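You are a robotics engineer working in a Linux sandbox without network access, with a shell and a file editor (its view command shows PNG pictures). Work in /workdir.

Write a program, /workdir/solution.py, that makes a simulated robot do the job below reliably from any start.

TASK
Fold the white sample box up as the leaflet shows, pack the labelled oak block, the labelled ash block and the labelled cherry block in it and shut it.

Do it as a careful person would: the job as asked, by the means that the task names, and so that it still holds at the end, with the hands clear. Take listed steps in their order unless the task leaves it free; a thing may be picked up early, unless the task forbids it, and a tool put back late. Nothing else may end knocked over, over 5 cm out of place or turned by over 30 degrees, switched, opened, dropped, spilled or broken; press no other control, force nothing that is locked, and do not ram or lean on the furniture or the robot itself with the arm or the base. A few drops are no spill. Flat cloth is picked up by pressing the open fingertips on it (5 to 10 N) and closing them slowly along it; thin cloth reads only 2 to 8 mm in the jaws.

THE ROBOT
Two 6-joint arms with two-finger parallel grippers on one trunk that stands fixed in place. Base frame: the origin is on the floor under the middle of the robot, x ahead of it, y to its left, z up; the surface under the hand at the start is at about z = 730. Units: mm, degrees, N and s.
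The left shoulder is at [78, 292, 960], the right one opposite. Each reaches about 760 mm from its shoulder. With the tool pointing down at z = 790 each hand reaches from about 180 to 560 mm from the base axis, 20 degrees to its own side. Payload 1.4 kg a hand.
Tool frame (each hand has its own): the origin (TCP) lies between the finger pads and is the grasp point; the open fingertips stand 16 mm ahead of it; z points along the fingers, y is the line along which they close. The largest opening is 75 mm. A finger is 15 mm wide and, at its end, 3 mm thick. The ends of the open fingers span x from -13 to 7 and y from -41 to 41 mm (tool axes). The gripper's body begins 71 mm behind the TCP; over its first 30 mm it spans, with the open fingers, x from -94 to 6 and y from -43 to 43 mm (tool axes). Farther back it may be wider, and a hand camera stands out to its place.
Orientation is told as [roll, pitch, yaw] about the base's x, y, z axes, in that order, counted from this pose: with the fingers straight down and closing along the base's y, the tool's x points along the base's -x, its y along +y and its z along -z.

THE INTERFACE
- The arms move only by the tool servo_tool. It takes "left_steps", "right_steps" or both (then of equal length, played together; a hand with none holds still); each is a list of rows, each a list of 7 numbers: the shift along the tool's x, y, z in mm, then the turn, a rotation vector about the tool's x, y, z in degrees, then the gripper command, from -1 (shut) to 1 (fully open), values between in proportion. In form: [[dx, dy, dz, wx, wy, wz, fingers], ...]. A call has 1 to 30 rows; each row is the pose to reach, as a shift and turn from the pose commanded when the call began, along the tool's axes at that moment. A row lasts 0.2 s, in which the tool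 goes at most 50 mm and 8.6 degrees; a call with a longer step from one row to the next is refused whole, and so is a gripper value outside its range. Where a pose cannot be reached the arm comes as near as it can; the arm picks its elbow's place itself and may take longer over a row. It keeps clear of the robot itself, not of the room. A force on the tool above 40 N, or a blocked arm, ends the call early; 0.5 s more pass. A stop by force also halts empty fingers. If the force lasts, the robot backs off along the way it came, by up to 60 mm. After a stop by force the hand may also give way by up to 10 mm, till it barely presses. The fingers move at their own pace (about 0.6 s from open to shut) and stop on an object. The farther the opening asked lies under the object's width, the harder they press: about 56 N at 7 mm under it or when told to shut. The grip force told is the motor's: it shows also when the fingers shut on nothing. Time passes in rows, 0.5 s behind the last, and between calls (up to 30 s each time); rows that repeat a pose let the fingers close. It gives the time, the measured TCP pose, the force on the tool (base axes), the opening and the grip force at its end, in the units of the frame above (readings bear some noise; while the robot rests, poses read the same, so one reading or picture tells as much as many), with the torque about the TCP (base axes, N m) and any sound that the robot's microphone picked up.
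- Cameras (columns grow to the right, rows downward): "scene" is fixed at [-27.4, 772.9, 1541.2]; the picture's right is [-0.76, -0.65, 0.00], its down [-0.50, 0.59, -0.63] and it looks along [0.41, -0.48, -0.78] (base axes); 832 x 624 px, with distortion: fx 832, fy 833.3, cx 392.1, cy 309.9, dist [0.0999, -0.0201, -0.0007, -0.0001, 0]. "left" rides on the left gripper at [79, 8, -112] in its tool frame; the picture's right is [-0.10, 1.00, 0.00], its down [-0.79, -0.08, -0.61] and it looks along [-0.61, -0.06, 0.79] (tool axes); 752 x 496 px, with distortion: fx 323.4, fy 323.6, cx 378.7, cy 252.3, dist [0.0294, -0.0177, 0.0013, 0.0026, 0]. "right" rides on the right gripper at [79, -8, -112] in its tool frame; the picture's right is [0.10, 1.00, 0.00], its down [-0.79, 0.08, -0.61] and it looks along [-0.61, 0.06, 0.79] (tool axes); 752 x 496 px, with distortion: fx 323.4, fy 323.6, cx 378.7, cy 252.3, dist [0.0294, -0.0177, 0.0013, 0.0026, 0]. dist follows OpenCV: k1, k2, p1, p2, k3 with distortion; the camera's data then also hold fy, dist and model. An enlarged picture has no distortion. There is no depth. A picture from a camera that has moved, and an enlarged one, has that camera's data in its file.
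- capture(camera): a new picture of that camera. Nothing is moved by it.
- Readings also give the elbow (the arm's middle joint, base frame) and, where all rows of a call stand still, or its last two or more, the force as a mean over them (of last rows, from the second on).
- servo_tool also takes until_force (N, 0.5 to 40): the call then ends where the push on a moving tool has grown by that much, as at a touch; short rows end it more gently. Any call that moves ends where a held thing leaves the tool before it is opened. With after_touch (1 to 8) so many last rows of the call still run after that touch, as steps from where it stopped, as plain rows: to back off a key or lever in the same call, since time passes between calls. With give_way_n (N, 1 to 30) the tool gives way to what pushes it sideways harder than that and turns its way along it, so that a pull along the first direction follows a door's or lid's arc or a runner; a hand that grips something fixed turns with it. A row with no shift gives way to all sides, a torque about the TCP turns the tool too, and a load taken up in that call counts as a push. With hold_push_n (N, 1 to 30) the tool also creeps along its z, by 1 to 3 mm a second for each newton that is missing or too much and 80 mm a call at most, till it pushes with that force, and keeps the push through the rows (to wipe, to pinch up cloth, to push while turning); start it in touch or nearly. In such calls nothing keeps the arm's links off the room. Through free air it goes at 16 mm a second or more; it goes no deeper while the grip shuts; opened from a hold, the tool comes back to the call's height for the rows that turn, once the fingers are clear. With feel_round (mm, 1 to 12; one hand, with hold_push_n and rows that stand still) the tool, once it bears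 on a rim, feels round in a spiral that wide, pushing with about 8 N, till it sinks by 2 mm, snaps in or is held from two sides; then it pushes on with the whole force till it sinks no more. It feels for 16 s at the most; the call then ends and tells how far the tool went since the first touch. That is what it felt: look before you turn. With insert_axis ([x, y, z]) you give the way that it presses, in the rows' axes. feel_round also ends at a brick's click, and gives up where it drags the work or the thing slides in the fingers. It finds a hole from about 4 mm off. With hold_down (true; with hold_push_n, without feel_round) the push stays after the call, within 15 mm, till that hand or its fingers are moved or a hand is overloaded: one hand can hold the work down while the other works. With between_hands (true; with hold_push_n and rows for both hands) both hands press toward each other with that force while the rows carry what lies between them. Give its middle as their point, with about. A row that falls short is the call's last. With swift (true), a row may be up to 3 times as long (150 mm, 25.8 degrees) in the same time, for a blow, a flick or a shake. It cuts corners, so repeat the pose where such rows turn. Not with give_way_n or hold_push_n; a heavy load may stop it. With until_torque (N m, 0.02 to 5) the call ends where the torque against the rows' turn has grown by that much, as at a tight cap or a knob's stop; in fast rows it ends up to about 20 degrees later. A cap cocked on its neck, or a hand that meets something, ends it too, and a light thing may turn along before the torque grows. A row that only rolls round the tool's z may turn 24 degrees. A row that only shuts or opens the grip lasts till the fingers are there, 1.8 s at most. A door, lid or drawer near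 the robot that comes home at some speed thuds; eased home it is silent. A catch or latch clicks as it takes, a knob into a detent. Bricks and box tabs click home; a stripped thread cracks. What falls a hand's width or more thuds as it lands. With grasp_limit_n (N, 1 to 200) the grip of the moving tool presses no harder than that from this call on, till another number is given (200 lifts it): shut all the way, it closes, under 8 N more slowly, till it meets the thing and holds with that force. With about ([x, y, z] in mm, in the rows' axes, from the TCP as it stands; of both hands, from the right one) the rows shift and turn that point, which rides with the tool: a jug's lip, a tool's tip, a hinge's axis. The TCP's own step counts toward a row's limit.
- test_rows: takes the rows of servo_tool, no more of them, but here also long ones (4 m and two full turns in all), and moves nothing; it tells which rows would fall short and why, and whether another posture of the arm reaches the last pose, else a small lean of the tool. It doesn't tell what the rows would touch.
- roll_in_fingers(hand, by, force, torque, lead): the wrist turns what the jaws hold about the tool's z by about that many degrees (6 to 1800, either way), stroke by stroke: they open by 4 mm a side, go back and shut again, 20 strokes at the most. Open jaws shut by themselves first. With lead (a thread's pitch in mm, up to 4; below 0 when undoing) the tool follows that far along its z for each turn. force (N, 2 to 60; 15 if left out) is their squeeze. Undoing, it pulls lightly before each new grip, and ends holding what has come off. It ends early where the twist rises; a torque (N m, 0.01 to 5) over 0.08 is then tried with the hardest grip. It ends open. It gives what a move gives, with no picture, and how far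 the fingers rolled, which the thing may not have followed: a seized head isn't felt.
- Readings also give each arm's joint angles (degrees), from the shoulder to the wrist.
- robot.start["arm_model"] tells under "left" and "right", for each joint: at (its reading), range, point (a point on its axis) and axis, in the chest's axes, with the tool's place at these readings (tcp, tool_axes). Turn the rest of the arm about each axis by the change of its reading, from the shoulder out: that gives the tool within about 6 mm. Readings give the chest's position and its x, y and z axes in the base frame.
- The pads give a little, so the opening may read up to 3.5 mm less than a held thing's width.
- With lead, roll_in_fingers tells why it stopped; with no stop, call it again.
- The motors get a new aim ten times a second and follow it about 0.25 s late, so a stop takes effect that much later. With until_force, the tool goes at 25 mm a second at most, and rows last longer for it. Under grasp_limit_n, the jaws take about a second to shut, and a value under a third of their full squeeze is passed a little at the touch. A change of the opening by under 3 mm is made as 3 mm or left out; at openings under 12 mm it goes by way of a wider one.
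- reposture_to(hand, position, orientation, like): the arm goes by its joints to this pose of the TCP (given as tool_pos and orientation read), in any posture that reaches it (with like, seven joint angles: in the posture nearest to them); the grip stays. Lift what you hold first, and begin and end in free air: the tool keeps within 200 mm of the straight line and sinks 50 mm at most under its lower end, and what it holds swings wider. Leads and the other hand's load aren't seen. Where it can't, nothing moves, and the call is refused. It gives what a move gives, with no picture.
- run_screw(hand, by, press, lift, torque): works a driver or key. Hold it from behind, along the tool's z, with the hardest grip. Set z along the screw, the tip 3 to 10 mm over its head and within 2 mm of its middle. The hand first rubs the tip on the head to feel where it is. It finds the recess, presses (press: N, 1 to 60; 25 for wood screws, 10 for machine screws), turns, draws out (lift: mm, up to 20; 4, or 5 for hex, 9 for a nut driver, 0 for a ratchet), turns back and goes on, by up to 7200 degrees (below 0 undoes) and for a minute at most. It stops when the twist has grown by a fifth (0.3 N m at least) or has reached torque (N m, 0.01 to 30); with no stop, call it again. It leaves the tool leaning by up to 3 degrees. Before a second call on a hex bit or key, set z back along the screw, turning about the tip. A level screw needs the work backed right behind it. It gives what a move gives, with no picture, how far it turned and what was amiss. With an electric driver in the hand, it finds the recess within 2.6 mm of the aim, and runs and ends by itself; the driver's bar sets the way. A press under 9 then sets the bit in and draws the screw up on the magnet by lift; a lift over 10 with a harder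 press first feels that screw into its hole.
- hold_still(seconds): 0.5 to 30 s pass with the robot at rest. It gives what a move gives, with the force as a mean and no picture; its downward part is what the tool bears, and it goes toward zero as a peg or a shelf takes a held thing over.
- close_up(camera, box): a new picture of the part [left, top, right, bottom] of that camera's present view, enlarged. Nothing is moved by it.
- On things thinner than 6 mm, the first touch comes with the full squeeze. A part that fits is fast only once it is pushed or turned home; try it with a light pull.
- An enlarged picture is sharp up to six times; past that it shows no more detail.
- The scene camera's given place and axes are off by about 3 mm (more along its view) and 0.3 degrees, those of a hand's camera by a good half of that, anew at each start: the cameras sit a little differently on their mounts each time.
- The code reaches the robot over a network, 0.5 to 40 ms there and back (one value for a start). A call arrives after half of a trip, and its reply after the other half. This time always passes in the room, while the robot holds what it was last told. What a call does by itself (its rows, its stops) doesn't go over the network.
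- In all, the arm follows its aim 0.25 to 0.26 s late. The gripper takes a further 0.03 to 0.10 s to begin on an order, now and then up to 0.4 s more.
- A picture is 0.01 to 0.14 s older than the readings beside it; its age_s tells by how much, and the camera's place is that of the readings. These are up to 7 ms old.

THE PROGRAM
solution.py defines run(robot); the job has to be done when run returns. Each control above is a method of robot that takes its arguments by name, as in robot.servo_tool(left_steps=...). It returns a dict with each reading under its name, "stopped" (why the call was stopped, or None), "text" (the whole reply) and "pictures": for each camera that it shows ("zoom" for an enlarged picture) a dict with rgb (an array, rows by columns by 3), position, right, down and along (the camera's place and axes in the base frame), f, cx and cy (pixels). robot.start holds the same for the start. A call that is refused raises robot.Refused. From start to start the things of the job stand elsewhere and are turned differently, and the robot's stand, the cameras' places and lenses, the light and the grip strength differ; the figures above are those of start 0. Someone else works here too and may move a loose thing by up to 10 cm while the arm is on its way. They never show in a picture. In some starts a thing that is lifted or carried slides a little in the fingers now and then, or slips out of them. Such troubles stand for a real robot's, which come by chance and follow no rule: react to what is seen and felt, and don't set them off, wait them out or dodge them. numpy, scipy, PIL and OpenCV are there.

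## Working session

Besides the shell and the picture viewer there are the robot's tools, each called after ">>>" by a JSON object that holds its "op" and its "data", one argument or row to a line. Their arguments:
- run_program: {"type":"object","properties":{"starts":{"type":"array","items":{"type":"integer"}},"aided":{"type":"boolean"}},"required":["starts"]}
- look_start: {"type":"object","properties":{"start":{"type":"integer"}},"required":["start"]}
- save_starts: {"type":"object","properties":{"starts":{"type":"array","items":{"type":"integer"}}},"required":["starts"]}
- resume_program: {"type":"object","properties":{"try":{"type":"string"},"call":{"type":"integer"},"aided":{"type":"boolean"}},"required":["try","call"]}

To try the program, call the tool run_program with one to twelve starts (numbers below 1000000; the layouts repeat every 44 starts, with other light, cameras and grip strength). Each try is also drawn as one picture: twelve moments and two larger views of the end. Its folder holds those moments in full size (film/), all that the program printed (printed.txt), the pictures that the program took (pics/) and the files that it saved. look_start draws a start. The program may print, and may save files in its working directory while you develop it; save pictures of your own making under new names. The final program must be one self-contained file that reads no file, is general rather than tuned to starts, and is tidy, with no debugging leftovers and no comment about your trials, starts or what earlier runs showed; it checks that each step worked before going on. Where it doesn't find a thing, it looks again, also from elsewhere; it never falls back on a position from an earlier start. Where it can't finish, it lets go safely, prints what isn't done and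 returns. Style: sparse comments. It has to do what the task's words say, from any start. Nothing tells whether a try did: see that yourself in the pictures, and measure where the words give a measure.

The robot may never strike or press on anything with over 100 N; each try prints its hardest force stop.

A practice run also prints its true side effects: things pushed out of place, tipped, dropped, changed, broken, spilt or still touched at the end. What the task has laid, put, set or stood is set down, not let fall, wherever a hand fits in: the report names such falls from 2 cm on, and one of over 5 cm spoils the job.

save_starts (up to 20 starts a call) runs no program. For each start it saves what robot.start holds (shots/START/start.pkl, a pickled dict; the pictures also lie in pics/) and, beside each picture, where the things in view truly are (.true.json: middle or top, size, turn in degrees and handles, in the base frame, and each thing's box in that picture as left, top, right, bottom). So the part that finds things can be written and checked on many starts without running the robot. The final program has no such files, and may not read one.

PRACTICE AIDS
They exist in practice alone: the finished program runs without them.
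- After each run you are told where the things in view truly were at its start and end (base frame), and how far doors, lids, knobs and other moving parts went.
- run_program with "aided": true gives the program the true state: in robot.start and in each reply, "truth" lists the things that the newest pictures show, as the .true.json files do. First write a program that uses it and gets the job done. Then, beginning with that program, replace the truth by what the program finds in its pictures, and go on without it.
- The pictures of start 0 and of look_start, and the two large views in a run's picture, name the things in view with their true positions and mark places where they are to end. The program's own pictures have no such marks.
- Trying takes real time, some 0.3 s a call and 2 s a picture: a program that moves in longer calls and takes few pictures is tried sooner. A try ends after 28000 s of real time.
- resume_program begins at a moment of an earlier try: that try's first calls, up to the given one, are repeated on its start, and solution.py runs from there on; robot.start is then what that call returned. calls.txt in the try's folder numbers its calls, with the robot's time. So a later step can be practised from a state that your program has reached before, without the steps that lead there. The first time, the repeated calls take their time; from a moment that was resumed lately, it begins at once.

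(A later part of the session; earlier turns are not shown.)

```bash
cd /workdir; cat src/see.py src/find.py
```

```text
# ---------------------------------------------------------------- seeing

# Points on edges, the way along each (the face lies to its left), and what they belong to.
Edges = namedtuple('Edges', 'points along owner cut')


def edges_of(outline, owner=0, creases=(), spacing=7.0, hole=False):
    a = np.array(outline, float)
    b = np.roll(a, -1, 0)
    sense = np.sign(np.sum(a[:, 0] * b[:, 1] - a[:, 1] * b[:, 0])) * (-1 if hole else 1)
    rows = []
    for i, (p, q) in enumerate(zip(a, b)):
        count = int(np.linalg.norm(q - p) / spacing)
        rows += [((*(p + (q - p) * (k + 1) / (count + 1)), 0), (*(sense * unit(q - p)), 0), owner, i not in creases)
                 for k in range(count)]
    return rows


def gathered(rows):
    return Edges(*map(np.array, zip(*rows)))


def picked(table, index):
    return type(table)(*(column[index] for column in table))


def panel_map():
    plan = np.full((560, 320), -1, np.int16)
    for i, panel in enumerate(PANELS.values()):
        cv2.fillPoly(plan, [np.round((np.array(panel[3]) + (160, 200)) * 16).astype(np.int32)], i, shift=4)
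    return plan


BLOOM = 0.25  # pixels by which white spreads
NAMES = list(PANELS)
PANEL_MAP = panel_map()
BLANK_EDGES = gathered([row for i, panel in enumerate(PANELS.values()) for row in edges_of(panel[3], i, panel[4])]
                       + [row for slot in SLOTS for row in edges_of(slot, hole=True)])
CARRIES = np.array([[name in family(crease) for crease in CREASES] for name in NAMES])


def box_edges(box, angles, eye, names=NAMES):
    """The edges of these panels at which white card meets something else, as seen from the eye."""
    frames = box @ np.array(list(panel_frames(angles).values()))
    points, along, owner, cut = picked(BLANK_EDGES, np.isin(BLANK_EDGES.owner, [NAMES.index(name) for name in names]))
    R, p = frames[:, :3, :3], frames[:, :3, 3]
    eyes = np.einsum('ki,kij->kj', eye - p, R)
    facing = np.sign(eyes[owner, 2:] - CARD / 2)
    out = np.cross(along, UP)
    probes, points = points + 2.5 * out + UP * CARD / 2, points + UP * (1 + facing) * CARD / 2
    sight = eyes[owner] - points
    distance = np.linalg.norm(sight, axis=1)
    stripe = cut & ((sight * out).sum(1) > 0.22 * distance)
    points, along, probes = (np.einsum('nij,nj->ni', R[owner], x) for x in (points, along * facing, probes))
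    rays = (probes + p[owner] - eye) @ R
    with np.errstate(all='ignore'):
        share = (CARD / 2 - eyes[:, 2:]) / rays[..., 2]
        hits = np.nan_to_num(eyes[:, None, :2] + share[..., None] * rays[..., :2] + (160.5, 200.5)).clip(0, (319, 559)).astype(int)
    index = np.arange(len(NAMES))[:, None]
    met = (PANEL_MAP[hits[..., 1], hits[..., 0]] == index) & (index != owner) & (share > 0)
    hidden = (met & (share < 1 - 2 / distance)).any(0)
    return picked(Edges(points + p[owner], along, owner, cut), ~hidden & (stripe | ~met.any(0)))


class View:
    """A picture, with the distance from each pixel to the nearest white edge of each direction."""
    BINS = 12

    def __init__(self, cell, name, picture):
        self.cell, self.name, self.arm, self.slip = cell, name, cell.arms.get(name), np.zeros(6)
        self.f, self.centre = vec(picture['f'], picture.get('fy', picture['f'])), vec(picture['cx'], picture['cy'])
        self.rgb, self.mount = np.ascontiguousarray(picture['rgb']), camera_pose(picture)
        self.size = vec(*self.rgb.shape[1::-1])
        if picture.get('dist') is not None:
            K = np.r_[np.c_[np.diag(self.f), self.centre], [UP]]
            maps = cv2.initUndistortRectifyMap(K, np.array(picture['dist']), None, K, self.rgb.shape[1::-1], cv2.CV_32F)
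            self.rgb = cv2.remap(self.rgb, *maps, cv2.INTER_CUBIC, borderMode=cv2.BORDER_REPLICATE)
        if self.arm:
            self.q = self.arm.kin.inverse((self.mount @ inv(self.arm.mount))[None])[0][0]
            self.mount = self.arm.mount
        self.locate()
        logs = np.log(cv2.GaussianBlur(self.rgb.astype(np.float32), (0, 0), 0.8) + 15)
        self.white = logs[..., 2] - 0.72 * logs[..., 0]
        self.covered = self.cover()
        self.distances = self.chamfer()

    def locate(self):
        self.carrier, self.axes, self.pivots = self.arm.kin.chain(self.q + self.arm.offset) if self.arm else (np.eye(4), 0, 0)
        error = self.cell.mount_errors[self.name] + self.slip
        self.pose = self.carrier @ T(rv(error[3:]) @ self.mount[:3, :3], self.mount[:3, 3] + error[:3])
        self.eye = self.pose[:3, 3]

    def project(self, points):
        """Pixels and depths."""
        local = (points - self.eye) @ self.pose[:3, :3]
        return local[..., :2] / np.maximum(local[..., 2:], 1) * self.f + self.centre, local[..., 2]

    def cover(self):
        mask = np.zeros(self.white.shape, np.uint8)
        for arm in self.cell.arms.values():
            centres = balls(arm, arm.pose()[None], arm.read('opening'))[0]
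            for centre, radius, pixel, depth in zip(centres, RADII, *self.project(centres)):
                if depth > radius + 8 and np.abs(pixel).max() < 5000:
                    size = self.f[0] * (radius + 2 + 5 * (arm is not self.arm)) * np.linalg.norm(centre - self.eye) / depth ** 2
                    cv2.circle(mask, tuple(np.round(pixel).astype(int).tolist()), int(size), 1, -1)
        slab = np.stack(np.meshgrid(np.linspace(-150, 170, 17), np.linspace(-435, 435, 30), (810, 857)), -1).reshape(-1, 3)
        pixels, depth = self.project(slab)
        if (depth > 30).any():
            cv2.fillConvexPoly(mask, cv2.convexHull(pixels[depth > 30].astype(np.int32)), 1)
        mask[:3], mask[-3:], mask[:, :3], mask[:, -3:] = 1, 1, 1, 1
        return mask > 0

    def chamfer(self):
        dx, dy = (cv2.Sobel(self.white, cv2.CV_32F, *order) * 125 for order in ((1, 0), (0, 1)))
        edges = cv2.Canny(dx.astype(np.int16), dy.astype(np.int16), 26, 42, L2gradient=True) > 0
        rows, columns = np.nonzero(edges & ~self.covered)
        bins = np.arctan2(dy[rows, columns], dx[rows, columns]) / (2 * np.pi) * self.BINS
        maps = np.empty((self.BINS, *edges.shape), np.uint8)
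        for k in range(self.BINS):
            mine, blank = np.abs(wrap(bins - k, self.BINS)) < 0.85, np.ones(edges.shape, np.uint8)
            blank[rows[mine], columns[mine]] = 0
            maps[k] = np.minimum(4 * cv2.distanceTransform(blank, cv2.DIST_L2, 3), 255)
        return maps

    def spots(self, points, along):
        """For edge points: pixels, the way to the white side, pixels per mm, and how much each counts."""
        pixels, depth = self.project(points)
        step = self.project(points + along)[0] - pixels
        length = np.linalg.norm(step, axis=-1) + 1e-9
        x, y = np.moveaxis((pixels + 0.5).clip(0, self.size - 1).astype(int), -1, 0)
        seen = (depth > 25) & ~self.covered[y, x]
        return pixels, step[..., ::-1] * (1, -1) / length[..., None], self.f[0] / np.maximum(depth, 25), seen * np.minimum(length * 1.4, 1)

    def evidence(self, points, along, slack):
        """How well the picture bears each edge point out, give or take `slack` mm, and how much it counts."""
        pixels, inward, scale, weight = self.spots(points, along)
        x, y = np.moveaxis((pixels + 0.5).clip(0, self.size - 1).astype(int), -1, 0)
        k = np.round(np.arctan2(inward[..., 1], inward[..., 0]) / (2 * np.pi) * self.BINS).astype(int) % self.BINS
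        return np.exp(-0.5 * (self.distances[k, y, x] / 4 / np.minimum(0.7 + slack * scale, 24)) ** 2), weight

    def score(self, points, along, slack, chance=0.3):
        found, weight = self.evidence(points, along, slack)
        return ((found - chance) * weight).sum(-1)

    def misfits(self, edges, slack):
        """How far (mm) the picture's edge lies from each edge point, and how moving the point shortens that."""
        pixels, inward, scale, weight = self.spots(edges.points, edges.along)
        reach = np.minimum(1.5 + slack * scale, 40)[:, None]
        steps = np.linspace(-1, 1, int(np.median(reach)) * 4 + 9) * 1.5 * reach

        def whiteness(shift):
            where = pixels[:, None] + (steps + shift)[..., None] * inward[:, None]
            return map_coordinates(self.white, (where[..., 1], where[..., 0]), order=1, mode='nearest')
        rise = whiteness(0.75) - whiteness(-0.75)
        peak = (rise[:, 1:-1] >= rise[:, :-2]) & (rise[:, 1:-1] > rise[:, 2:]) & (rise[:, 1:-1] > 0.045)
        merit = peak * np.minimum(rise[:, 1:-1], 0.16) * np.exp(-0.5 * (steps[:, 1:-1] / reach * 1.5) ** 2)
        i, k = np.arange(len(rise)), merit.argmax(1) + 1
        before, top, after = rise[i, k - 1], rise[i, k], rise[i, k + 1]
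        shift = steps[i, k] + (steps[:, 1] - steps[:, 0]) * np.clip((after - before) / (2 * (2 * top - before - after) + 1e-9), -1, 1)
        pull = np.c_[inward, -(inward * (pixels - self.centre) / self.f).sum(1)] @ self.pose[:3, :3].T
        return (shift + BLOOM) / scale, pull, weight * peak.any(1), scale


def camera_pose(picture):
    return T(squared(np.array([picture['right'], picture['down'], picture['along']]).T), picture['position'])


def turning(points, pull, axes, pivots):
    """How much a degree about each axis moves each point along its pull."""
    return np.radians(np.cross(points, pull) @ axes.T + pull @ np.cross(pivots, axes).T)


def search(views, edges, frame, span, turn, step):
    """The best place for a rigid thing within a span and turn of the frame; edges tells its edges from an eye."""
    xs, ys = (np.arange(-(s // step), s // step + 1) * step for s in np.broadcast_to(span, 2))
    shifts = np.stack(np.meshgrid(xs, ys, [0.0]), -1).reshape(-1, 1, 3)
    yaws = np.linspace(-turn, turn, 2 * int(np.ceil(turn * 3.5 / step)) + 1)
    scores = np.zeros((len(yaws), len(shifts)))
    for view in views:
        points, along = edges(view.eye)[:2]
        some = slice(None, None, 1 + len(points) // 90)
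        for row, yaw in zip(scores, yaws):
            M = about(frame[:3, 3], UP * yaw)
            row += some.step * view.score(apply(M, points[some]) + shifts, along[some] @ M[:3, :3].T, 0.7 * step, 0.35)
    i, k = np.unravel_index(scores.argmax(), scores.shape)
    return T(p=shifts[k, 0]) @ about(frame[:3, 3], UP * yaws[i]) @ frame, scores[i, k]


SLIP = {'scene': np.repeat([0.3, 0.02], 3), 'left': np.repeat([0.8, 0.13], 3), 'right': np.repeat([0.8, 0.13], 3)}
MOUNT = {'scene': np.repeat([6.0, 0.4], 3), 'left': np.repeat([2.5, 0.2], 3), 'right': np.repeat([2.5, 0.2], 3)}


def refine(cell, views, slacks, leeway, calibrate=False, shift=30.0, names=NAMES):
    """Fits the box's place and creases to the views, with the arms' and cameras' errors if asked; gives the doubts left."""
    place, angles = vec(*cell.box[:2, 3], yaw_of(cell.box)), vec(*(cell.angles[name] for name in CREASES))
    unknowns = {'place': (place, place.copy(), shift * vec(1, 1, 0.3)),
                'angles': (angles, angles.copy(), vec(*(leeway.get(name, 0.01) for name in CREASES)))}
    for view in views:
        unknowns[view] = view.slip, 0.0, SLIP[view.name]
        if calibrate:
            unknowns[view.name] = cell.mount_errors[view.name], 0.0, MOUNT[view.name]
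            if view.arm:
                unknowns[view.arm] = view.arm.offset, 0.0, np.full(6, 1.5)
    ends = np.cumsum([len(values) for values, _, _ in unknowns.values()])
    column = {key: slice(end - len(unknowns[key][0]), end) for key, end in zip(unknowns, ends)}
    firmness = np.concatenate([spread for _, _, spread in unknowns.values()]) ** -2.0
    for slack in slacks:
        frames = panel_frames(cell.angles)
        hinges = [(cell.box @ frames[name], *PANELS[name][1:3]) for name in CREASES]
        axes = np.array([M[:3, :2] @ axis for M, _, axis in hinges])
        pivots = np.array([apply(M, (*point, CARD / 2)) for M, point, _ in hinges])
        rows, errors, weights, noises = [], [], [], []
        for view in views:
            edges = box_edges(cell.box, cell.angles, view.eye, names)
            error, pull, weight, scale = view.misfits(edges, slack)
            J, R = np.zeros((len(error), ends[-1])), view.carrier[:3, :3]
            J[:, column['place']] = np.c_[pull[:, :2], turning(edges.points, pull, UP[None], cell.box[None, :3, 3])]
            J[:, column['angles']] = turning(edges.points, pull, axes, pivots) * CARRIES[edges.owner]
            J[:, column[view]] = -np.c_[pull @ R, turning(edges.points, pull, R.T, view.eye[None])]
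            if calibrate:
                J[:, column[view.name]] = J[:, column[view]]
                if view.arm:
                    J[:, column[view.arm]] = -turning(edges.points, pull, view.axes, view.pivots)
            rows, errors, weights = rows + [J], errors + [error], weights + [weight]
            noises.append(0.4 / scale + np.where(edges.cut, 0.25, 1.5) + slack / 6)
        J, error, weight, noise = map(np.concatenate, (rows, errors, weights, noises))
        strain = np.concatenate([middle - values for values, middle, _ in unknowns.values()]) * firmness
        change = np.zeros(ends[-1])
        for wide in (4, 2, 1.5, 1, 1):
            weighted = J.T * (0.3 * weight / (noise ** 2 + ((error - J @ change) / wide) ** 2))
            information = weighted @ J + np.diag(firmness)
            change = np.linalg.solve(information, weighted @ error + strain)
        for key, (values, _, _) in unknowns.items():
            values += change[column[key]]
        cell.box = flat_pose(*place)
        cell.angles.update(zip(CREASES, angles))
        for view in views:
            view.locate()
    return dict(zip(['x', 'y', 'yaw'] + CREASES, np.sqrt(np.diag(np.linalg.inv(information)))))


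def support(cell, views, names=NAMES):
    """How many edge points of these panels the views bear out, and which share that is of those in sight."""
    found = total = 0.0
    for view in views:
        edges = box_edges(cell.box, cell.angles, view.eye, names)
        evidence, weight = view.evidence(edges.points, edges.along, np.where(edges.cut, 1.0, 2.5))
        found, total = found + evidence @ weight, total + weight.sum()
    return found, found / (total + 1e-6)


def register(cell, views, view):
    """Adds a view of the flat blank to those from which the arms' and cameras' errors are learnt."""
    view.locate()
    seen, score = search([view], lambda eye: box_edges(cell.box, cell.angles, eye), cell.box, 54, 10, 9)
    if score < 15:
        return
    back, R = cell.box @ inv(seen), view.carrier[:3, :3]
    view.slip[:] = np.r_[(apply(back, view.eye) - view.eye) @ R, turn_of(back[:3, :3]) @ R]
    view.locate()
    views.append(view)
    refine(cell, views, (9, 7, 5, 3, 2, 1.5), {}, True)
    if support(cell, [view])[1] < 0.6:
        views.pop().slip[:] = 0
        refine(cell, views, (7, 5, 3, 2, 1.5), {}, True)


def bent(name, angle):
    """The wall top is too narrow to be told from the inner wall, so the two share one bend."""
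    top = float(np.clip(0.8 * (angle - 8), 0, 87))
    return {'top': top, 'inner': angle - top} if name == 'inner' else {name: angle}


def bend_of(angles, name):
    return angles[name] + (angles['top'] if name == 'inner' else 0)


def scan(cell, views, angles, name, loose):
    """The angles of this crease, and of those beyond it, that the views bear out best."""
    def score(trial):
        return sum(view.score(*box_edges(cell.box, trial, view.eye, names)[:2], 2.0) for view in views)
    names = [other for other in NAMES if not any(other in family(crease) for crease in loose if crease in family(name)[1:])]
    now, options = bend_of(angles, name), [angles]
    if name in loose:
        low, high = (-90, 140) if 'ear' in name else (0, 190) if name == 'inner' else (-25, 140) if name == 'lid' else (0, 140)
        trials = np.arange(low, high, 1.5 if name == 'lid' else 3.0)
        options = [{**angles, **bent(name, angle)} for angle in trials]
        scores = np.r_[-np.inf, [score(option) for option in options] - 0.03 * np.abs(trials - now), -np.inf]
        peaks = np.flatnonzero((scores[1:-1] >= scores[:-2]) & (scores[1:-1] > scores[2:]) & (scores[1:-1] > scores.max() - 6))
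        options = [options[i] for i in sorted(peaks, key=lambda i: -scores[i + 1])[:3]]
        options += [{**angles, name: angle} for angle in (0.0, 20.0, 90.0) if name == 'back']
    for child in family(name)[1:]:
        if child != 'top' and PANELS[child][0] in (name, 'top'):
            options = [scan(cell, views, option, child, loose) for option in options]
    names = NAMES
    return max(options, key=score) if len(options) > 1 else options[0]


def locate(cell, views, names=NAMES):
    """Finds the box by these panels: near its last place or, if the views don't bear that out, farther off."""
    def edges(eye):
        return box_edges(cell.box, cell.angles, eye, names)
    last = cell.box
    near, score = cell.box, _ = search(views, edges, last, 20, 6, 4)
    refine(cell, views, (4, 2.5), {}, names=names)
    if support(cell, views, names)[1] < 0.72:
        far, rival = search(views, edges, search(views, edges, last, 130, 40, 10)[0], 12, 4, 4)
        cell.box = far if rival > score else near
        refine(cell, views, (4, 2.5), {}, names=names)


def track(cell, views, worked):
    """Finds the box and its creases again; those that were worked on may stand anyhow. Gives the doubts left."""
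    locate(cell, views, [name for name in NAMES if not any(name in family(crease) for crease in worked)])
    loose = set(worked)
    for _ in range(2):
        for name in ('side+', 'side-', 'front', 'back'):
            cell.angles = dict(scan(cell, views, cell.angles, name, loose))
        leeway = {name: 10.0 if name in loose | {'top'} else 3.0 for name in CREASES if name not in cell.locked}
        doubts = refine(cell, views, (3, 2, 1.5), leeway)
        amiss = {name for name in set(leeway) - {'top'} for found, share in [support(cell, views, [name])]
                 if share < 0.5 and found > 8 * share + 1e-3}
        if amiss <= loose:
            break
        loose |= amiss
    return doubts

# ---------------------------------------------------------------- the things round the box

SHEET = T(rv((0, 30, 0)) @ np.array([(0, 0, -1), (-1, 0, 0), (0, 1, 0)]), 3 * UP)
SHEET_OUTLINE = mirrored([(209, 0), (209, 300)])


def find_leaflet(views):
    edges = gathered(edges_of(SHEET_OUTLINE, spacing=16))
    frame, score = flat_pose(680, 180, 0), 0.0
    for span, turn, step in (((200, 300), 40, 16), (20, 6, 5)):
        M = frame @ SHEET
        frame, score = search(views, lambda eye: (apply(M, edges.points), edges.along @ M[:3, :3].T), frame, span, turn, step)
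    return frame, score


def leaflet_block(frame, width=215):
    return frame @ T(rv((0, 30, 0))), vec(-2, -width, -120), vec(200, width, 310)


def top_view(view, points):
    """The picture's colours at these points, and whether they are in sight."""
    pixels, depth = view.project(points)
    colours = cv2.remap(view.rgb, pixels.astype(np.float32), None, cv2.INTER_LINEAR).astype(np.float32)
    return colours, view.spots(points, UP)[3] > 0


def find_table_edge(cell, views):
    """How far from the robot the table begins: there wood falls off to something darker."""
    xs = np.arange(180.0, cell.box[0, 3] - 50, 3)
    points = np.stack(np.meshgrid(xs, np.arange(-350.0, 550, 6), [TABLE]), -1)[:, :, 0]
    board, *corners = cell.obstacles['board']
    bare, votes = outside(apply(inv(board), points), *corners) > 25, 0
    for view in views:
        colours, seen = top_view(view, points)
        red, blue, seen = colours[..., 0] + 8, colours[..., 2] + 8, seen & bare
        votes += (seen[:, 4:] & seen[:, :-4] & (red[:, 4:] > 1.35 * red[:, :-4]) & (red[:, 4:] > 1.25 * blue[:, 4:])).sum(0)
    return xs[votes.argmax() + 2] if votes.max() > 40 else xs[0]


Block = namedtuple('Block', 'name pose misfit')
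BLOCKS = {'oak': 0.21, 'ash': 0.09, 'cherry': 0.38}  # how much redder than its label each wood is
BLOCK, LABEL, LABEL_PLACE, BOARD = vec(110, 42, 18), vec(50, 18), 20.0, vec(140, 250, 12)


def colour_at(view, frame, xs, ys):
    colours, seen = top_view(view, apply(frame, np.stack(np.meshgrid(xs, ys, [0.0]), -1)[:, :, 0]))
    return np.log(colours[seen] + 8) if seen.any() else np.full((1, 3), np.nan)


def block_under(view, label, misfit):
    """The block that bears this label, if it is one; the label lies nearer to one end."""
    def median(frame, xs, ys):
        return np.median(colour_at(view, frame, xs, ys), 0)

    def step(frame):
        profile = np.array([median(frame, (x,), 0.7 * rim) for x in np.arange(29.0, 54, 2)])
        return np.nan_to_num(np.linalg.norm(profile[3:] - profile[:-3], axis=1), nan=0.12).max()
    paper, rim = colour_at(view, label, np.arange(-22, 23.0), np.arange(-6, 7.0)), np.arange(-20, 21.0, 2)
    white, wood = np.percentile(paper, 85, axis=0), [median(label, rim, (y, y + 2)) for y in (-16, 14)]
    tint = np.nanmean(wood + [white * np.nan], 0) - white if not np.isnan(wood).all() else NONE
    if not (tint[0] - tint[2] > 0.14 and white[1] - np.percentile(paper[:, 1], 8) > 0.35) or np.abs(wood[0] - wood[1]).max() > 0.3:
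        return None
    frame = max((label, label @ flat_pose(0, 0, 180, 0)), key=step)
    name = min(BLOCKS, key=lambda name: abs(BLOCKS[name] - tint[0] + tint[1]))
    return Block(name, frame @ T(p=(-LABEL_PLACE, 0, -BLOCK[2] / 2)), misfit)


def find_blocks(view, middle, span, height):
    """The labelled blocks whose tops are at about this height, round the middle."""
    steps = np.arange(-span, span, 0.7)
    colours, seen = top_view(view, np.stack(np.meshgrid(middle[0] + steps, middle[1] + steps, [height]), -1)[:, :, 0])
    logs = np.log(cv2.GaussianBlur(colours, (0, 0), 1.5) + 25)
    tint, found = np.where(seen, logs[..., 2] - logs[..., 0], -9), []
    for level in np.arange(-0.7, 0.25, 0.03):
        for contour in cv2.findContours((tint > level).astype(np.uint8), cv2.RETR_LIST, cv2.CHAIN_APPROX_SIMPLE)[0]:
            centre, size, yaw = cv2.minAreaRect(contour)
            misfit = np.abs(np.sort(size)[::-1] * 0.7 - LABEL).sum() + 30 * (1 - cv2.contourArea(contour) / (np.prod(size) + 1))
            if misfit < 12:
                label = flat_pose(*(middle[:2] - span + 0.7 * vec(*centre)), yaw + 90 * (size[1] > size[0]), height)
                found.append(block_under(view, label, misfit))
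    return distinct(filter(None, found))


def distinct(blocks):
    kept = []
    for block in sorted(blocks, key=lambda block: block.misfit):
        labels = [apply(other.pose, (LABEL_PLACE, 0, 0)) for other in kept]
        if all(np.linalg.norm(apply(block.pose, (LABEL_PLACE, 0, 0)) - label) > 30 for label in labels):
            kept.append(block)
    return kept
```

```bash
cd /workdir; cat src/place.py src/main.py src/dbg.py
```

```text
# ---------------------------------------------------------------- placing and holding the box

Choice = namedtuple('Choice', 'score work holds')
HOLD_WIDTH = 30.0


class Work:
    """One way for one hand to do a job on the box. Its aims are in box axes."""
    cost = 0.0

    def __init__(self, cell, arm, *manner):
        self.cell, self.arm, self.fix, self.key = cell, arm, np.eye(4), (type(self), arm, *manner)

    def strain(self, spots):
        """What it costs to have the box held at these spots."""
        return 0.0

    def perform(self, hold=None):
        """Runs the work; with a hold, the other hand presses the box down meanwhile."""
        cell, holder = self.cell, Work(self.cell, self.cell.other(self.arm))
        if hold is None:
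            self.come()
            return self.run()
        bring_both(cell, self.arm, moved(cell.box, self.outline()[0]), moved(cell.box, lifted(hold, 25)))
        glance(cell, holder.arm)
        holder.touch(hold, -hold.force[2])
        holder.go(pressing(hold, -hold.force[2]))
        self.sight()
        self.arm.brace = holder.arm, moved(cell.box, pressing(hold, -hold.force[2]))
        self.run()
        self.arm.brace = None
        holder.step_off(hold, 30)

    def frame(self):
        return T(p=UP * self.arm.floor) @ self.cell.box @ self.fix

    def go(self, *aims, **options):
        self.arm.move(*[moved(self.frame(), aim) for aim in aims], **options)

    def row(self, aim):
        self.arm.opening = aim.opening
        return self.arm.row(moved(self.frame(), aim))

    def follow(self, *aims):
        self.arm.follow([moved(self.frame(), aim) for aim in aims], step=8)

    def come(self):
        bring(self.cell, self.arm, *[moved(self.cell.box, aim) for aim in self.outline()])
        glance(self.cell, self.arm)

    def sight(self):
        """Corrects this hand's aims by what its camera sees while the other hand has the box."""
        box = self.cell.box
        with suppress(Trouble):
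            glance(self.cell, self.arm)
        self.fix, self.cell.box = inv(box) @ self.cell.box, box

    def blame(self):
        """What it costs that this way, or ways like it, have failed."""
        return sum(6 * count * np.mean([a == b for a, b in zip(key, self.key)]) ** 3
                   for key, count in self.cell.failures.items() if key[:2] == self.key[:2])

    def stand(self, aim, press, sideways=NONE):
        self.go(lifted(aim, 8), step=15, ease=True)
        self.arm.settle()
        self.go(lifted(aim, 0), *(pressing(aim, n) for n in (2, 4, 8) if n < press), pressing(aim, press, sideways), step=3)

    def touch(self, aim, press=7.0):
        """Stands on the aim, and learns from what is felt how this arm's heights are off."""
        self.stand(aim, press)
        error = self.where(aim.at)[2] - apply(pressing(aim, press).pose, aim.at)[2]
        self.arm.floor = np.clip(self.arm.floor + np.clip(error, -6, 6), -9, 9)
        note('   touch', self.arm.hand, round(error, 1), round(self.arm.floor, 1))  #D

    def step_off(self, aim, height):
        self.go(pressing(aim, 3), lifted(aim, 4), lifted(aim, height), step=15)

    def where(self, at):
        return apply(inv(self.frame()) @ self.arm.pose(), at)


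def footholds(spots, opening, leans=(-15, 0, 15, 25, 35, 42)):
    return [Aim(placed((*spot, CARD), leaning(heading, lean), sole(lean)), NONE, sole(lean), opening)
            for spot in spots for heading in range(-180, 180, 15) for lean in leans]


def capped(margin):
    return np.minimum(margin, 25) + 0.05 * margin


class Holds:
    """The aims at which the other hand may press on the box while the work is at these points of its outline."""

    def __init__(self, aims, press, during=slice(None), card=None, lead=102.0):
        self.aims, self.press, self.during, self.card, self.lead = aims, press, during, card, lead
        self.stack = stacked([pressing(aim, 1.0) for aim in aims])
        self.spots = np.array([apply(aim.pose, aim.at) for aim in aims])

    def reachable(self, cell, box, arm):
        aims = moved(box, self.stack._replace(force=self.stack.force * self.press))
        near = np.flatnonzero(arm.kin.inverse(aims.pose)[1] > 0)
        aims = Aim(*(column[near] for column in aims))
        press = self.press * np.minimum(1, self.lead / loaded(cell, arm, aims)[2])
        margin, led, _ = loaded(cell, arm, aims._replace(force=aims.force * press[:, None] / self.press))
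        cost = 5 * np.arccos(-aims.pose[:, 2, 2].clip(-1, 1)) + self.press / 30 * (self.press - press)
        good = np.flatnonzero(margin > 0)
        return near[good], margin[good], cost[good], press[good], balls(arm, aims.pose[good], aims.opening[good]), led[good]

    def best(self, reachable, work, own, ahead, card, ceiling, floor):
        index, margin, cost, press, centres, led = reachable
        best, own, ahead = (floor, None), own[self.during], ahead[self.during]
        if not len(index):
            return best
        margin = np.minimum(margin, between(centres, own) - 8)
        cost = cost + (work.strain(self.spots[index]) if self.card is None else 0)
        for i in np.argsort(cost - capped(margin))[:60]:
            if min(ceiling, capped(margin[i]) - cost[i]) <= best[0]:
                break
            m = min(margin[i], 2 * apart(centres[i:i + 1], card)[0],
                    between(np.array([led[i], centres[i], centres[i] + 28 * UP]), np.r_[own, ahead]).min() - 4)
            if min(ceiling, capped(m) - cost[i]) > best[0]:
                best = min(ceiling, capped(m) - cost[i]), self.aims[index[i]]._replace(force=-UP * press[i])
        return best


def standing_on(spots, press):
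    return Holds(footholds(spots, HOLD_WIDTH), press)


class Job:
    """The ways of doing one job, and what the other hand has to do meanwhile."""

    def __init__(self, cell, works, moving=(), sweep=(), *holds):
        self.cell, self.works, self.holds = cell, works, holds
        self.outlines = {arm: stacked([aim for work in works if work.arm is arm for aim in work.outline()])
                         for arm in {work.arm for work in works}}
        self.still = card_points(cell.angles, [name for name in PANELS if name not in moving])
        self.swept = np.concatenate([self.still] + [card_points({**cell.angles, **angles}, moving) for angles in sweep])

    def rate_works(self, box):
        rated = []
        for arm, outline in self.outlines.items():
            works = [work for work in self.works if work.arm is arm]
            aims = moved(box, outline)
            margin, led, lead = loaded(self.cell, arm, aims)
            centres = balls(arm, aims.pose, aims.opening)
            margin = np.minimum(margin, (125 - lead) / 2).reshape(len(works), -1).min(1)
            for work, m, own, ahead in zip(works, margin, np.split(centres, len(works)), np.split(led, len(works))):
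                if m > 0:
                    m = min(m, 3 * apart(own, apply(box, self.still)).min() + 10)
                rated.append((capped(m) - work.cost - work.blame(), work, own, ahead))
        return sorted(rated, key=lambda item: -item[0])

    def rate(self, box, only=None):
        best, reachable = Choice(-99.0, None, ()), {}
        for score, work, own, ahead in self.rate_works(box)[:16]:
            if score <= best.score or only not in (None, work):
                continue
            other, chosen = self.cell.other(work.arm), []
            for holds in self.holds:
                if (holds, other) not in reachable:
                    reachable[holds, other] = holds.reachable(self.cell, box, other)
                card = apply(box, self.swept if holds.card is None else holds.card)
                score, hold = holds.best(reachable[holds, other], work, own, ahead, card, score, best.score)
                if hold is None:
                    break
                chosen.append(hold)
            else:
                best = Choice(score, work, chosen)
        return best


class Both:
    """A job that is to be done where the next one has room too."""

    def __init__(self, first, second):
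        self.first, self.second = first, second

    def rate(self, box):
        choice = self.first.rate(box)
        return choice if choice.score < -10 else choice._replace(score=min(choice.score, self.second.rate(box).score))


def fits(cell, box, points):
    """By how much the box at that place clears the leaflet and the board, and stays on the table."""
    points = apply(box, points)
    margins = [outside(apply(inv(frame), points), low, high).min() for frame, low, high in cell.obstacles.values()]
    return min(margins + [apply(box, (0, 50, 0))[0] - cell.table_edge - 50])


def better_place(cell, job, least):
    """The nearest place for the box where the job has room to spare."""
    points = card_points(cell.angles, above=-9)[:-1:3]
    here = vec(*cell.box[:2, 3], yaw_of(cell.box))
    yaws = range(-36, 37, 9) if standing(cell) else here[2:]
    grid = np.array([(x, y, yaw) for x in range(330, 520, 15) for y in range(0, 300, 25) for yaw in yaws], float)
    grid = grid[np.argsort(np.linalg.norm((grid - here) * (1, 0.6, 2.2), axis=1))]
    best, tried = (least, None), []
    for place in grid:
        box = flat_pose(*place)
        margin = fits(cell, box, points)
        if margin < 12 or any(np.abs((place - p) / (16, 26, 10)).max() < 1 and s < -25 for p, s in tried):
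            continue
        if min(fits(cell, blend(cell.box, box, share), points) for share in (0.33, 0.67)) < min(6, fits(cell, cell.box, points) - 3):
            continue
        score = job.rate(box).score
        tried.append((place, score))
        score = min(score, 1.3 * margin)
        if score > best[0]:
            best = (score, box)
        if best[1] is not None and best[0] > 21 - len(tried) / 12 or len(tried) > 200:
            break
    note('   searched', len(tried), round(best[0]), best[1] is not None and (best[1][:2, 3], round(yaw_of(best[1]))))  #D
    return best[1]


def standing(cell):
    return [name for name in ('side+', 'side-') if cell.angles[name] > 50]


def best_on_way(cell, job, goal):
    """Of the job's ways, the one with most room while the box goes to the goal."""
    scores = {}
    for share in (0, 0.5, 1):
        for score, work, *_ in job.rate_works(blend(cell.box, goal, share)):
            scores[work] = min(score, scores.get(work, 99))
    return max(scores.items(), key=lambda item: item[1])


class Wall(Work):
    """Grasps a side wall from above, and leaves it as upright as it will stay."""

    def __init__(self, cell, arm, name, along, flip, lean):
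        super().__init__(cell, arm, along, flip, lean)
        self.name, self.side, self.cost = name, np.sign(PANELS[name][1][0]), abs(lean) / 8 + abs(along) / 20
        self.grasp = placed((self.side * 96.5, along, 26 if cell.locked else 19), leaning(90 * flip, lean), sole(lean))

    @classmethod
    def ways(cls, cell, name, leans):
        return [cls(cell, arm, name, along, flip, lean)
                for arm in cell.arms.values() for along in (-35, 0, 35) for flip in (1, -1) for lean in leans]

    def aim(self, angle=90.0, opening=1.0):
        return Aim(about(vec(self.side * 96.5, 0, 1.5), (0, self.side * (90 - angle), 0)) @ self.grasp, NONE, NONE, opening)

    def astride(self, height):
        splay = 47 * cos(self.cell.angles[self.name])
        opening = abs(splay) + (28 if self.cell.locked else 36)
        return moved(T(p=(self.side * splay / 2, 0, height)), self.aim(90, opening))

    def outline(self):
        return [self.astride(55), self.astride(0)]

    def take(self):
        self.go(self.astride(36), self.astride(0), step=15, ease=True)
        self.go(self.aim(90, 14), hold=1, grasp_limit_n=200)
        self.arm.grip(0.0, grasp_limit_n=45)
        told(self, 'wall')  #D
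        if self.arm.read('opening') > 8:
            raise Trouble('the jaws have not closed on the wall')

    def leave(self):
        angle = 90 if self.cell.locked else 96
        self.go(self.aim(angle), hold=1)
        self.go(self.aim(angle, 28), hold=1)
        self.go(lifted(self.aim(90, 28), 60), step=15)

    def run(self):
        self.take()
        self.leave()


def carry(cell, goal):
    """Takes the box by a standing side and slides it to the goal, or as far toward it as a hand can."""
    jobs = [Job(cell, Wall.ways(cell, name, (-30, -15, 0, 15, 30)), family(name)) for name in standing(cell)]
    for share in (1.0, 0.6, 0.3):
        end = blend(cell.box, goal, share)
        wall, score = max((best_on_way(cell, job, end) for job in jobs), key=lambda option: option[1])
        if score > 2:
            break
    else:
        return slide(cell, goal)
    note('  carry', wall.arm.hand, wall.name, wall.key[2:], round(score), share)  #D
    park(cell, cell.other(wall.arm))
    wall.come()
    wall.take()
    cell.box = end
    wall.go(wall.aim(), step=15, turn=4, ease=True)
    wall.arm.settle()
    wall.leave()


class Slide(Work):
    """Shifts the box under two fingertips, which can't turn it."""
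    PRESS = 8.0

    def __init__(self, cell, arm, hold):
        super().__init__(cell, arm)
        self.hold, self.cost = hold, 20 + 20 * hold.pose[2, 2]

    def outline(self):
        return [lifted(self.hold, 30), pressing(self.hold, self.PRESS)]


def slide(cell, goal):
    way = goal[:3, 3] - cell.box[:3, 3]
    end, holds = T(p=1.15 * way) @ cell.box, footholds([(0, 0), (0, 40), (0, -30)], 70, (0, 15, 25, 35))
    hand, score = best_on_way(cell, Job(cell, [Slide(cell, arm, hold) for arm in cell.arms.values() for hold in holds]), end)
    note('  slide', hand.arm.hand, round(score))  #D
    if score < -3:
        raise Trouble('the box is out of reach')
    park(cell, cell.other(hand.arm))
    hand.come()
    hand.stand(hand.hold, hand.PRESS)
    cell.box = end
    hand.go(pressing(hand.hold, hand.PRESS, 2.8 * way / max(np.linalg.norm(way), 6) @ end[:3, :3]), step=12, hold=1)
    hand.step_off(hand.hold, 60)
    cell.box = T(p=-0.15 * way) @ end


def let_go(cell):
    for arm in cell.arms.values():
        arm.brace, arm.laden = None, False
    for arm in sorted(cell.arms.values(), key=lambda arm: np.linalg.norm(arm.force)):
        if apply(arm.pose(), TIP)[2] < TABLE + 60 or apart(balls(arm, arm.pose()[None], arm.opening), cell.card()) < 5:
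            with suppress(Trouble):
                arm.move(Aim(arm.pose()))
            with suppress(Trouble):
                arm.grip(75.0, hold=1, grasp_limit_n=200)
            with suppress(Trouble):
                retreat(cell, arm, 70)


def attempt(cell, action, *worked):
    """Whether the action ran through; lets go if not, and looks at what has come of it."""
    try:
        action()
        through = True
    except Trouble as trouble:
        note('TROUBLE', trouble); peek(cell)  #D
        let_go(cell)
        through = False
    check(cell, *worked)
    return through


def arrange(cell, job, least=8.0):
    """How to do the job; the box is slid elsewhere first if the arms have too little room."""
    for _ in range(5):
        choice = job.rate(cell.box)
        goal = None if choice.score >= least else better_place(cell, job, choice.score + 3)
        if goal is None:
            break
        attempt(cell, lambda: (carry if standing(cell) else slide)(cell, goal), *standing(cell))
        least -= 1.5
    else:
        choice = job.rate(cell.box)
    if choice.score < -4 - 6 * cell.failures.total():
        raise Trouble('the arms have no room at the box')
    cell.chosen = choice.work.key
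    tell(cell, choice)  #D
    return choice


def perform(cell, job, worked, least=4.0):
    checkpoint(cell)  #D
    _, work, holds = arrange(cell, job, least)
    return attempt(cell, lambda: work.perform(*holds), *worked)

# ---------------------------------------------------------------- the job

STEPS = [('finding the things', survey), ('folding the sides up', fold_sides), ('folding the ears in', fold_ears),
         ('raising the front wall', raise_front), ('locking the front wall', roll_front),
         ("folding the lid's flaps", fold_lid_flaps), ('packing the blocks', pack), ('shutting the lid', shut)]


def run(robot):
    cell, steps = Cell(robot), list(STEPS)  #F
    cell, steps = begin(robot, list(STEPS))  #D
    try:
        while steps:
            stage(cell, steps)  #D
            steps[0][1](cell)
            steps.pop(0)
        print('The box is folded, packed and shut.')
    except (Trouble, robot.Refused) as trouble:
        print('Not done: %s (%s).' % (', '.join(name for name, _ in steps), trouble))
        let_go(cell)
    for arm in cell.arms.values():
        with suppress(Trouble):
            park(cell, arm)
    finish(cell)  #D

# ---------------------------------------------------------------- dev harness
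import pickle, os, time, traceback, resource
np.set_printoptions(suppress=True,linewidth=170,precision=1)
TN={'front wall':'front','wall top':'top','inner wall':'inner','back wall':'back','lid':'lid','lid flap':'tuck'}
for w,t in(('left','-'),('right','+')): TN.update({w+' side':'side'+t,w+' front ear':'front ear'+t,w+' back ear':'back ear'+t,w+' lid wing':'wing'+t})
short=lambda n:n.replace('front ear','fe').replace('back ear','be')
class Spy:
    def __init__(s,robot):
        s.r=robot; s.start=robot.start; s.Refused=robot.Refused; s.log=[]; s.n=0; s.pic=0; s.ang={}; s.said={}; s.box=None; s.pic0=0; s.blocks={}; s.t=0; s.aided='truth' in robot.start; s.ck={}; s.step=0; s.watch=None
    def __getattr__(s,name):
        def call(**kw):
            r=getattr(s.r,name)(**kw); s.n+=1; s.t=r.get('time',s.t); s.pic+=bool(r.get('pictures'))
            if r.get('pictures'):
                for t in r.get('truth') or []:
                    n=t['name'].replace('white sample box ','')
                    if n in TN: s.ang[TN[n]]=t['now']
                    if n=='white sample box': s.box=t
                    if 'block' in n: s.blocks[n[9:-6]]=t
            d={k:v for k,v in r.items() if k not in('pictures','text')}; d['kind']=name+' '+kw.get('camera',''); d['n']=s.n; d['pic']=s.pic
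            d['arms']={h:{k:np.copy(v) for k,v in vars(a).items() if k in('offset','bias','opening','sent','q','side','torque','force')} for h,a in s.cell.arms.items()}
            d['box']=s.cell.box.copy(); d['angles']=dict(s.cell.angles); d['mount']={k:v.copy() for k,v in s.cell.mount_errors.items()}; s.log.append(d)
            if r.get('stopped') or r.get('heard'): note('  !!',(r.get('stopped') or '')[:75],r.get('heard') or '')
            m=re.search(r'.{0,60}(would meet|short by).{0,110}',r.get('text') or '')
            if m: note('  !!',m[0])
            return r
        return call
SPY=None; LOG=open('log.txt','w'); T0=time.time()
def note(*a): print(SPY.n if SPY else 0,*a,file=LOG,flush=True)
def changes():
    new={n:round(v) for n,v in SPY.ang.items() if abs(v-SPY.said.get(n,0))>1.6}; SPY.said.update(new); b=SPY.box
    bb=b and (*map(round,b['centre'][:2]),round(b['yaw']),b['tilt']); old=SPY.said.get(0,(0,0,0,0)); ch=bb and np.abs(np.subtract(bb,old)).max()>1
    if ch: SPY.said[0]=bb
    return ' '.join(f'{short(n)}={v}' for n,v in new.items())+(' box%s'%(bb,) if ch else '')
def peek(c,cam='scene'):
    c.zoom() if cam=='scene' else c.robot.capture(camera=cam); note('   peek p%d'%SPY.pic,changes())
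def told(w,tag,pic=False):
    if pic and SPY.aided: w.cell.zoom() if pic=='scene' else w.cell.robot.capture(camera=w.arm.hand)
    note('  ',tag,'g',w.arm.read('opening'),w.arm.read('grasp_force'),*([np.round(w.tip(),1),np.round(w.tip(-1),1)] if hasattr(w,'tip') else []),('p%d '%SPY.pic+changes()) if pic and SPY.aided else '')
def boxerr(c):
    b=SPY.box
    return np.r_[c.box[:2,3]-b['centre'][:2],yaw_of(c.box)-b['yaw']] if b else np.r_[c.box[:2,3],yaw_of(c.box)]
def report(c,views,worked,doubts):
    f,sh=support(c,views); tb=lambda n:bend_of(SPY.ang,n) if n in SPY.ang and (n!='inner' or 'top' in SPY.ang) else None
    bad=' '.join(f'{short(n)}:{bend_of(c.angles,n):.0f}/{tb(n):.0f}' for n in CREASES if n!='top' and tb(n) is not None and abs(bend_of(c.angles,n)-tb(n))>5)
    note(f'check p{SPY.pic} t{SPY.t:.0f} sup {f:.0f} {sh:.2f} err',boxerr(c),' '.join(f'{short(n)}~{bend_of(c.angles,n):.1f}+-{doubts[n]:.1f}' for n in worked),'|',changes(),'BAD '+bad if bad else '')
def glanced(c,views,last):
    D=inv(last)@c.box; note('  glance p%d'%SPY.pic,np.r_[D[:2,3],yaw_of(D)],'sup %.0f %.2f'%support(c,views[:1]))
def calibrated(c,views,frame,score):
    note('calibrated',[v.name[0] for v in views].count('l'),[v.name[0] for v in views].count('r'),'err',boxerr(c),'leaflet',frame[:2,3],round(score),'slip',np.round(np.std([v.slip for v in views if v.arm],0),2).tolist(),'min share %.2f'%min(support(c,[v])[1] for v in views))
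    for h,a in c.arms.items(): note('  ',h,a.offset,c.mount_errors[h])
def spotted(c,view,blocks):
    def e(b):
        t=min(SPY.blocks.items(),key=lambda t:np.linalg.norm(b.pose[:2,3]-t[1]['centre'][:2]),default=None)
        return (t[0],b.pose[:3,3]-t[1]['centre'],round(wrap(yaw_of(b.pose)-t[1]['yaw']))) if t else (b.pose[:3,3],round(yaw_of(b.pose)))
    note('  blocks p%d'%SPY.pic,*[x for b in blocks for x in (b.name,*e(b),'m%.0f'%b.misfit,';')])
def tell(c,ch):
    w=ch.work; note('DO',type(w).__name__,getattr(w,'name',''),w.arm.hand,[float(x) for x in w.key[2:]],'score',round(ch.score),*[x for h in ch.holds for x in ('hold',apply(h.pose,h.at)[:2],h.pose[:3,2],h.force[2].round())],'at',np.r_[c.box[:2,3],yaw_of(c.box)].round())
def checkpoint(c):
    SPY.ck[SPY.n]=pickle.dumps(dict(cell={k:v for k,v in vars(c).items() if k not in('robot','arms','failures','chosen')},arms={h:{k:v for k,v in vars(a).items() if k not in('cell','kin','brace')} for h,a in c.arms.items()},step=SPY.step,pic=SPY.pic))
    note('-- ck')
    if LIMIT and SPY.n>LIMIT: raise KeyError('limit')
def stage(c,steps):
    SPY.step=len(STEPS)-STEPS.index(steps[0]); note('==',steps[0][0],'t%.0f'%SPY.t,'cpu%.0f wall%.0f'%(time.process_time(),time.time()-T0)); checkpoint(c)
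def begin(robot,steps):
    global SPY
    SPY=Spy(robot)
    if RESUME:
        old=pickle.load(open(f'/workdir/runs/{RESUME[0]}/ck.pkl','rb')); SPY.start=old['start']; SPY.n=RESUME[1]; SPY.ck={k:v for k,v in old['ck'].items() if k<=SPY.n}; st=pickle.loads(old['ck'][SPY.n])
    c=SPY.cell=Cell(SPY)
    if RESUME:
        vars(c).update(st['cell']); steps=steps[RESUME[2] if len(RESUME)>2 else -st['step']:]
        for h,a in c.arms.items(): vars(a).update(st['arms'][h])
    if STOP: steps=steps[:len(steps)-(len(STEPS)-STOP)]
    return c,steps
def finish(c):
    peek(c); note('END t%.0f cpu%.0f wall%.0f mem%d'%(SPY.t,time.process_time(),time.time()-T0,resource.getrusage(0).ru_maxrss/1000))
_run=run
def run(robot):
    try: _run(robot)
    except Exception: note(traceback.format_exc()); print(traceback.format_exc()[-600:])
    finally:
        pickle.dump(SPY.log,open('log.pkl','wb')); pickle.dump(dict(start=SPY.start,ck=SPY.ck),open('ck.pkl','wb'))
RESUME=None; STOP=0; LIMIT=0
```

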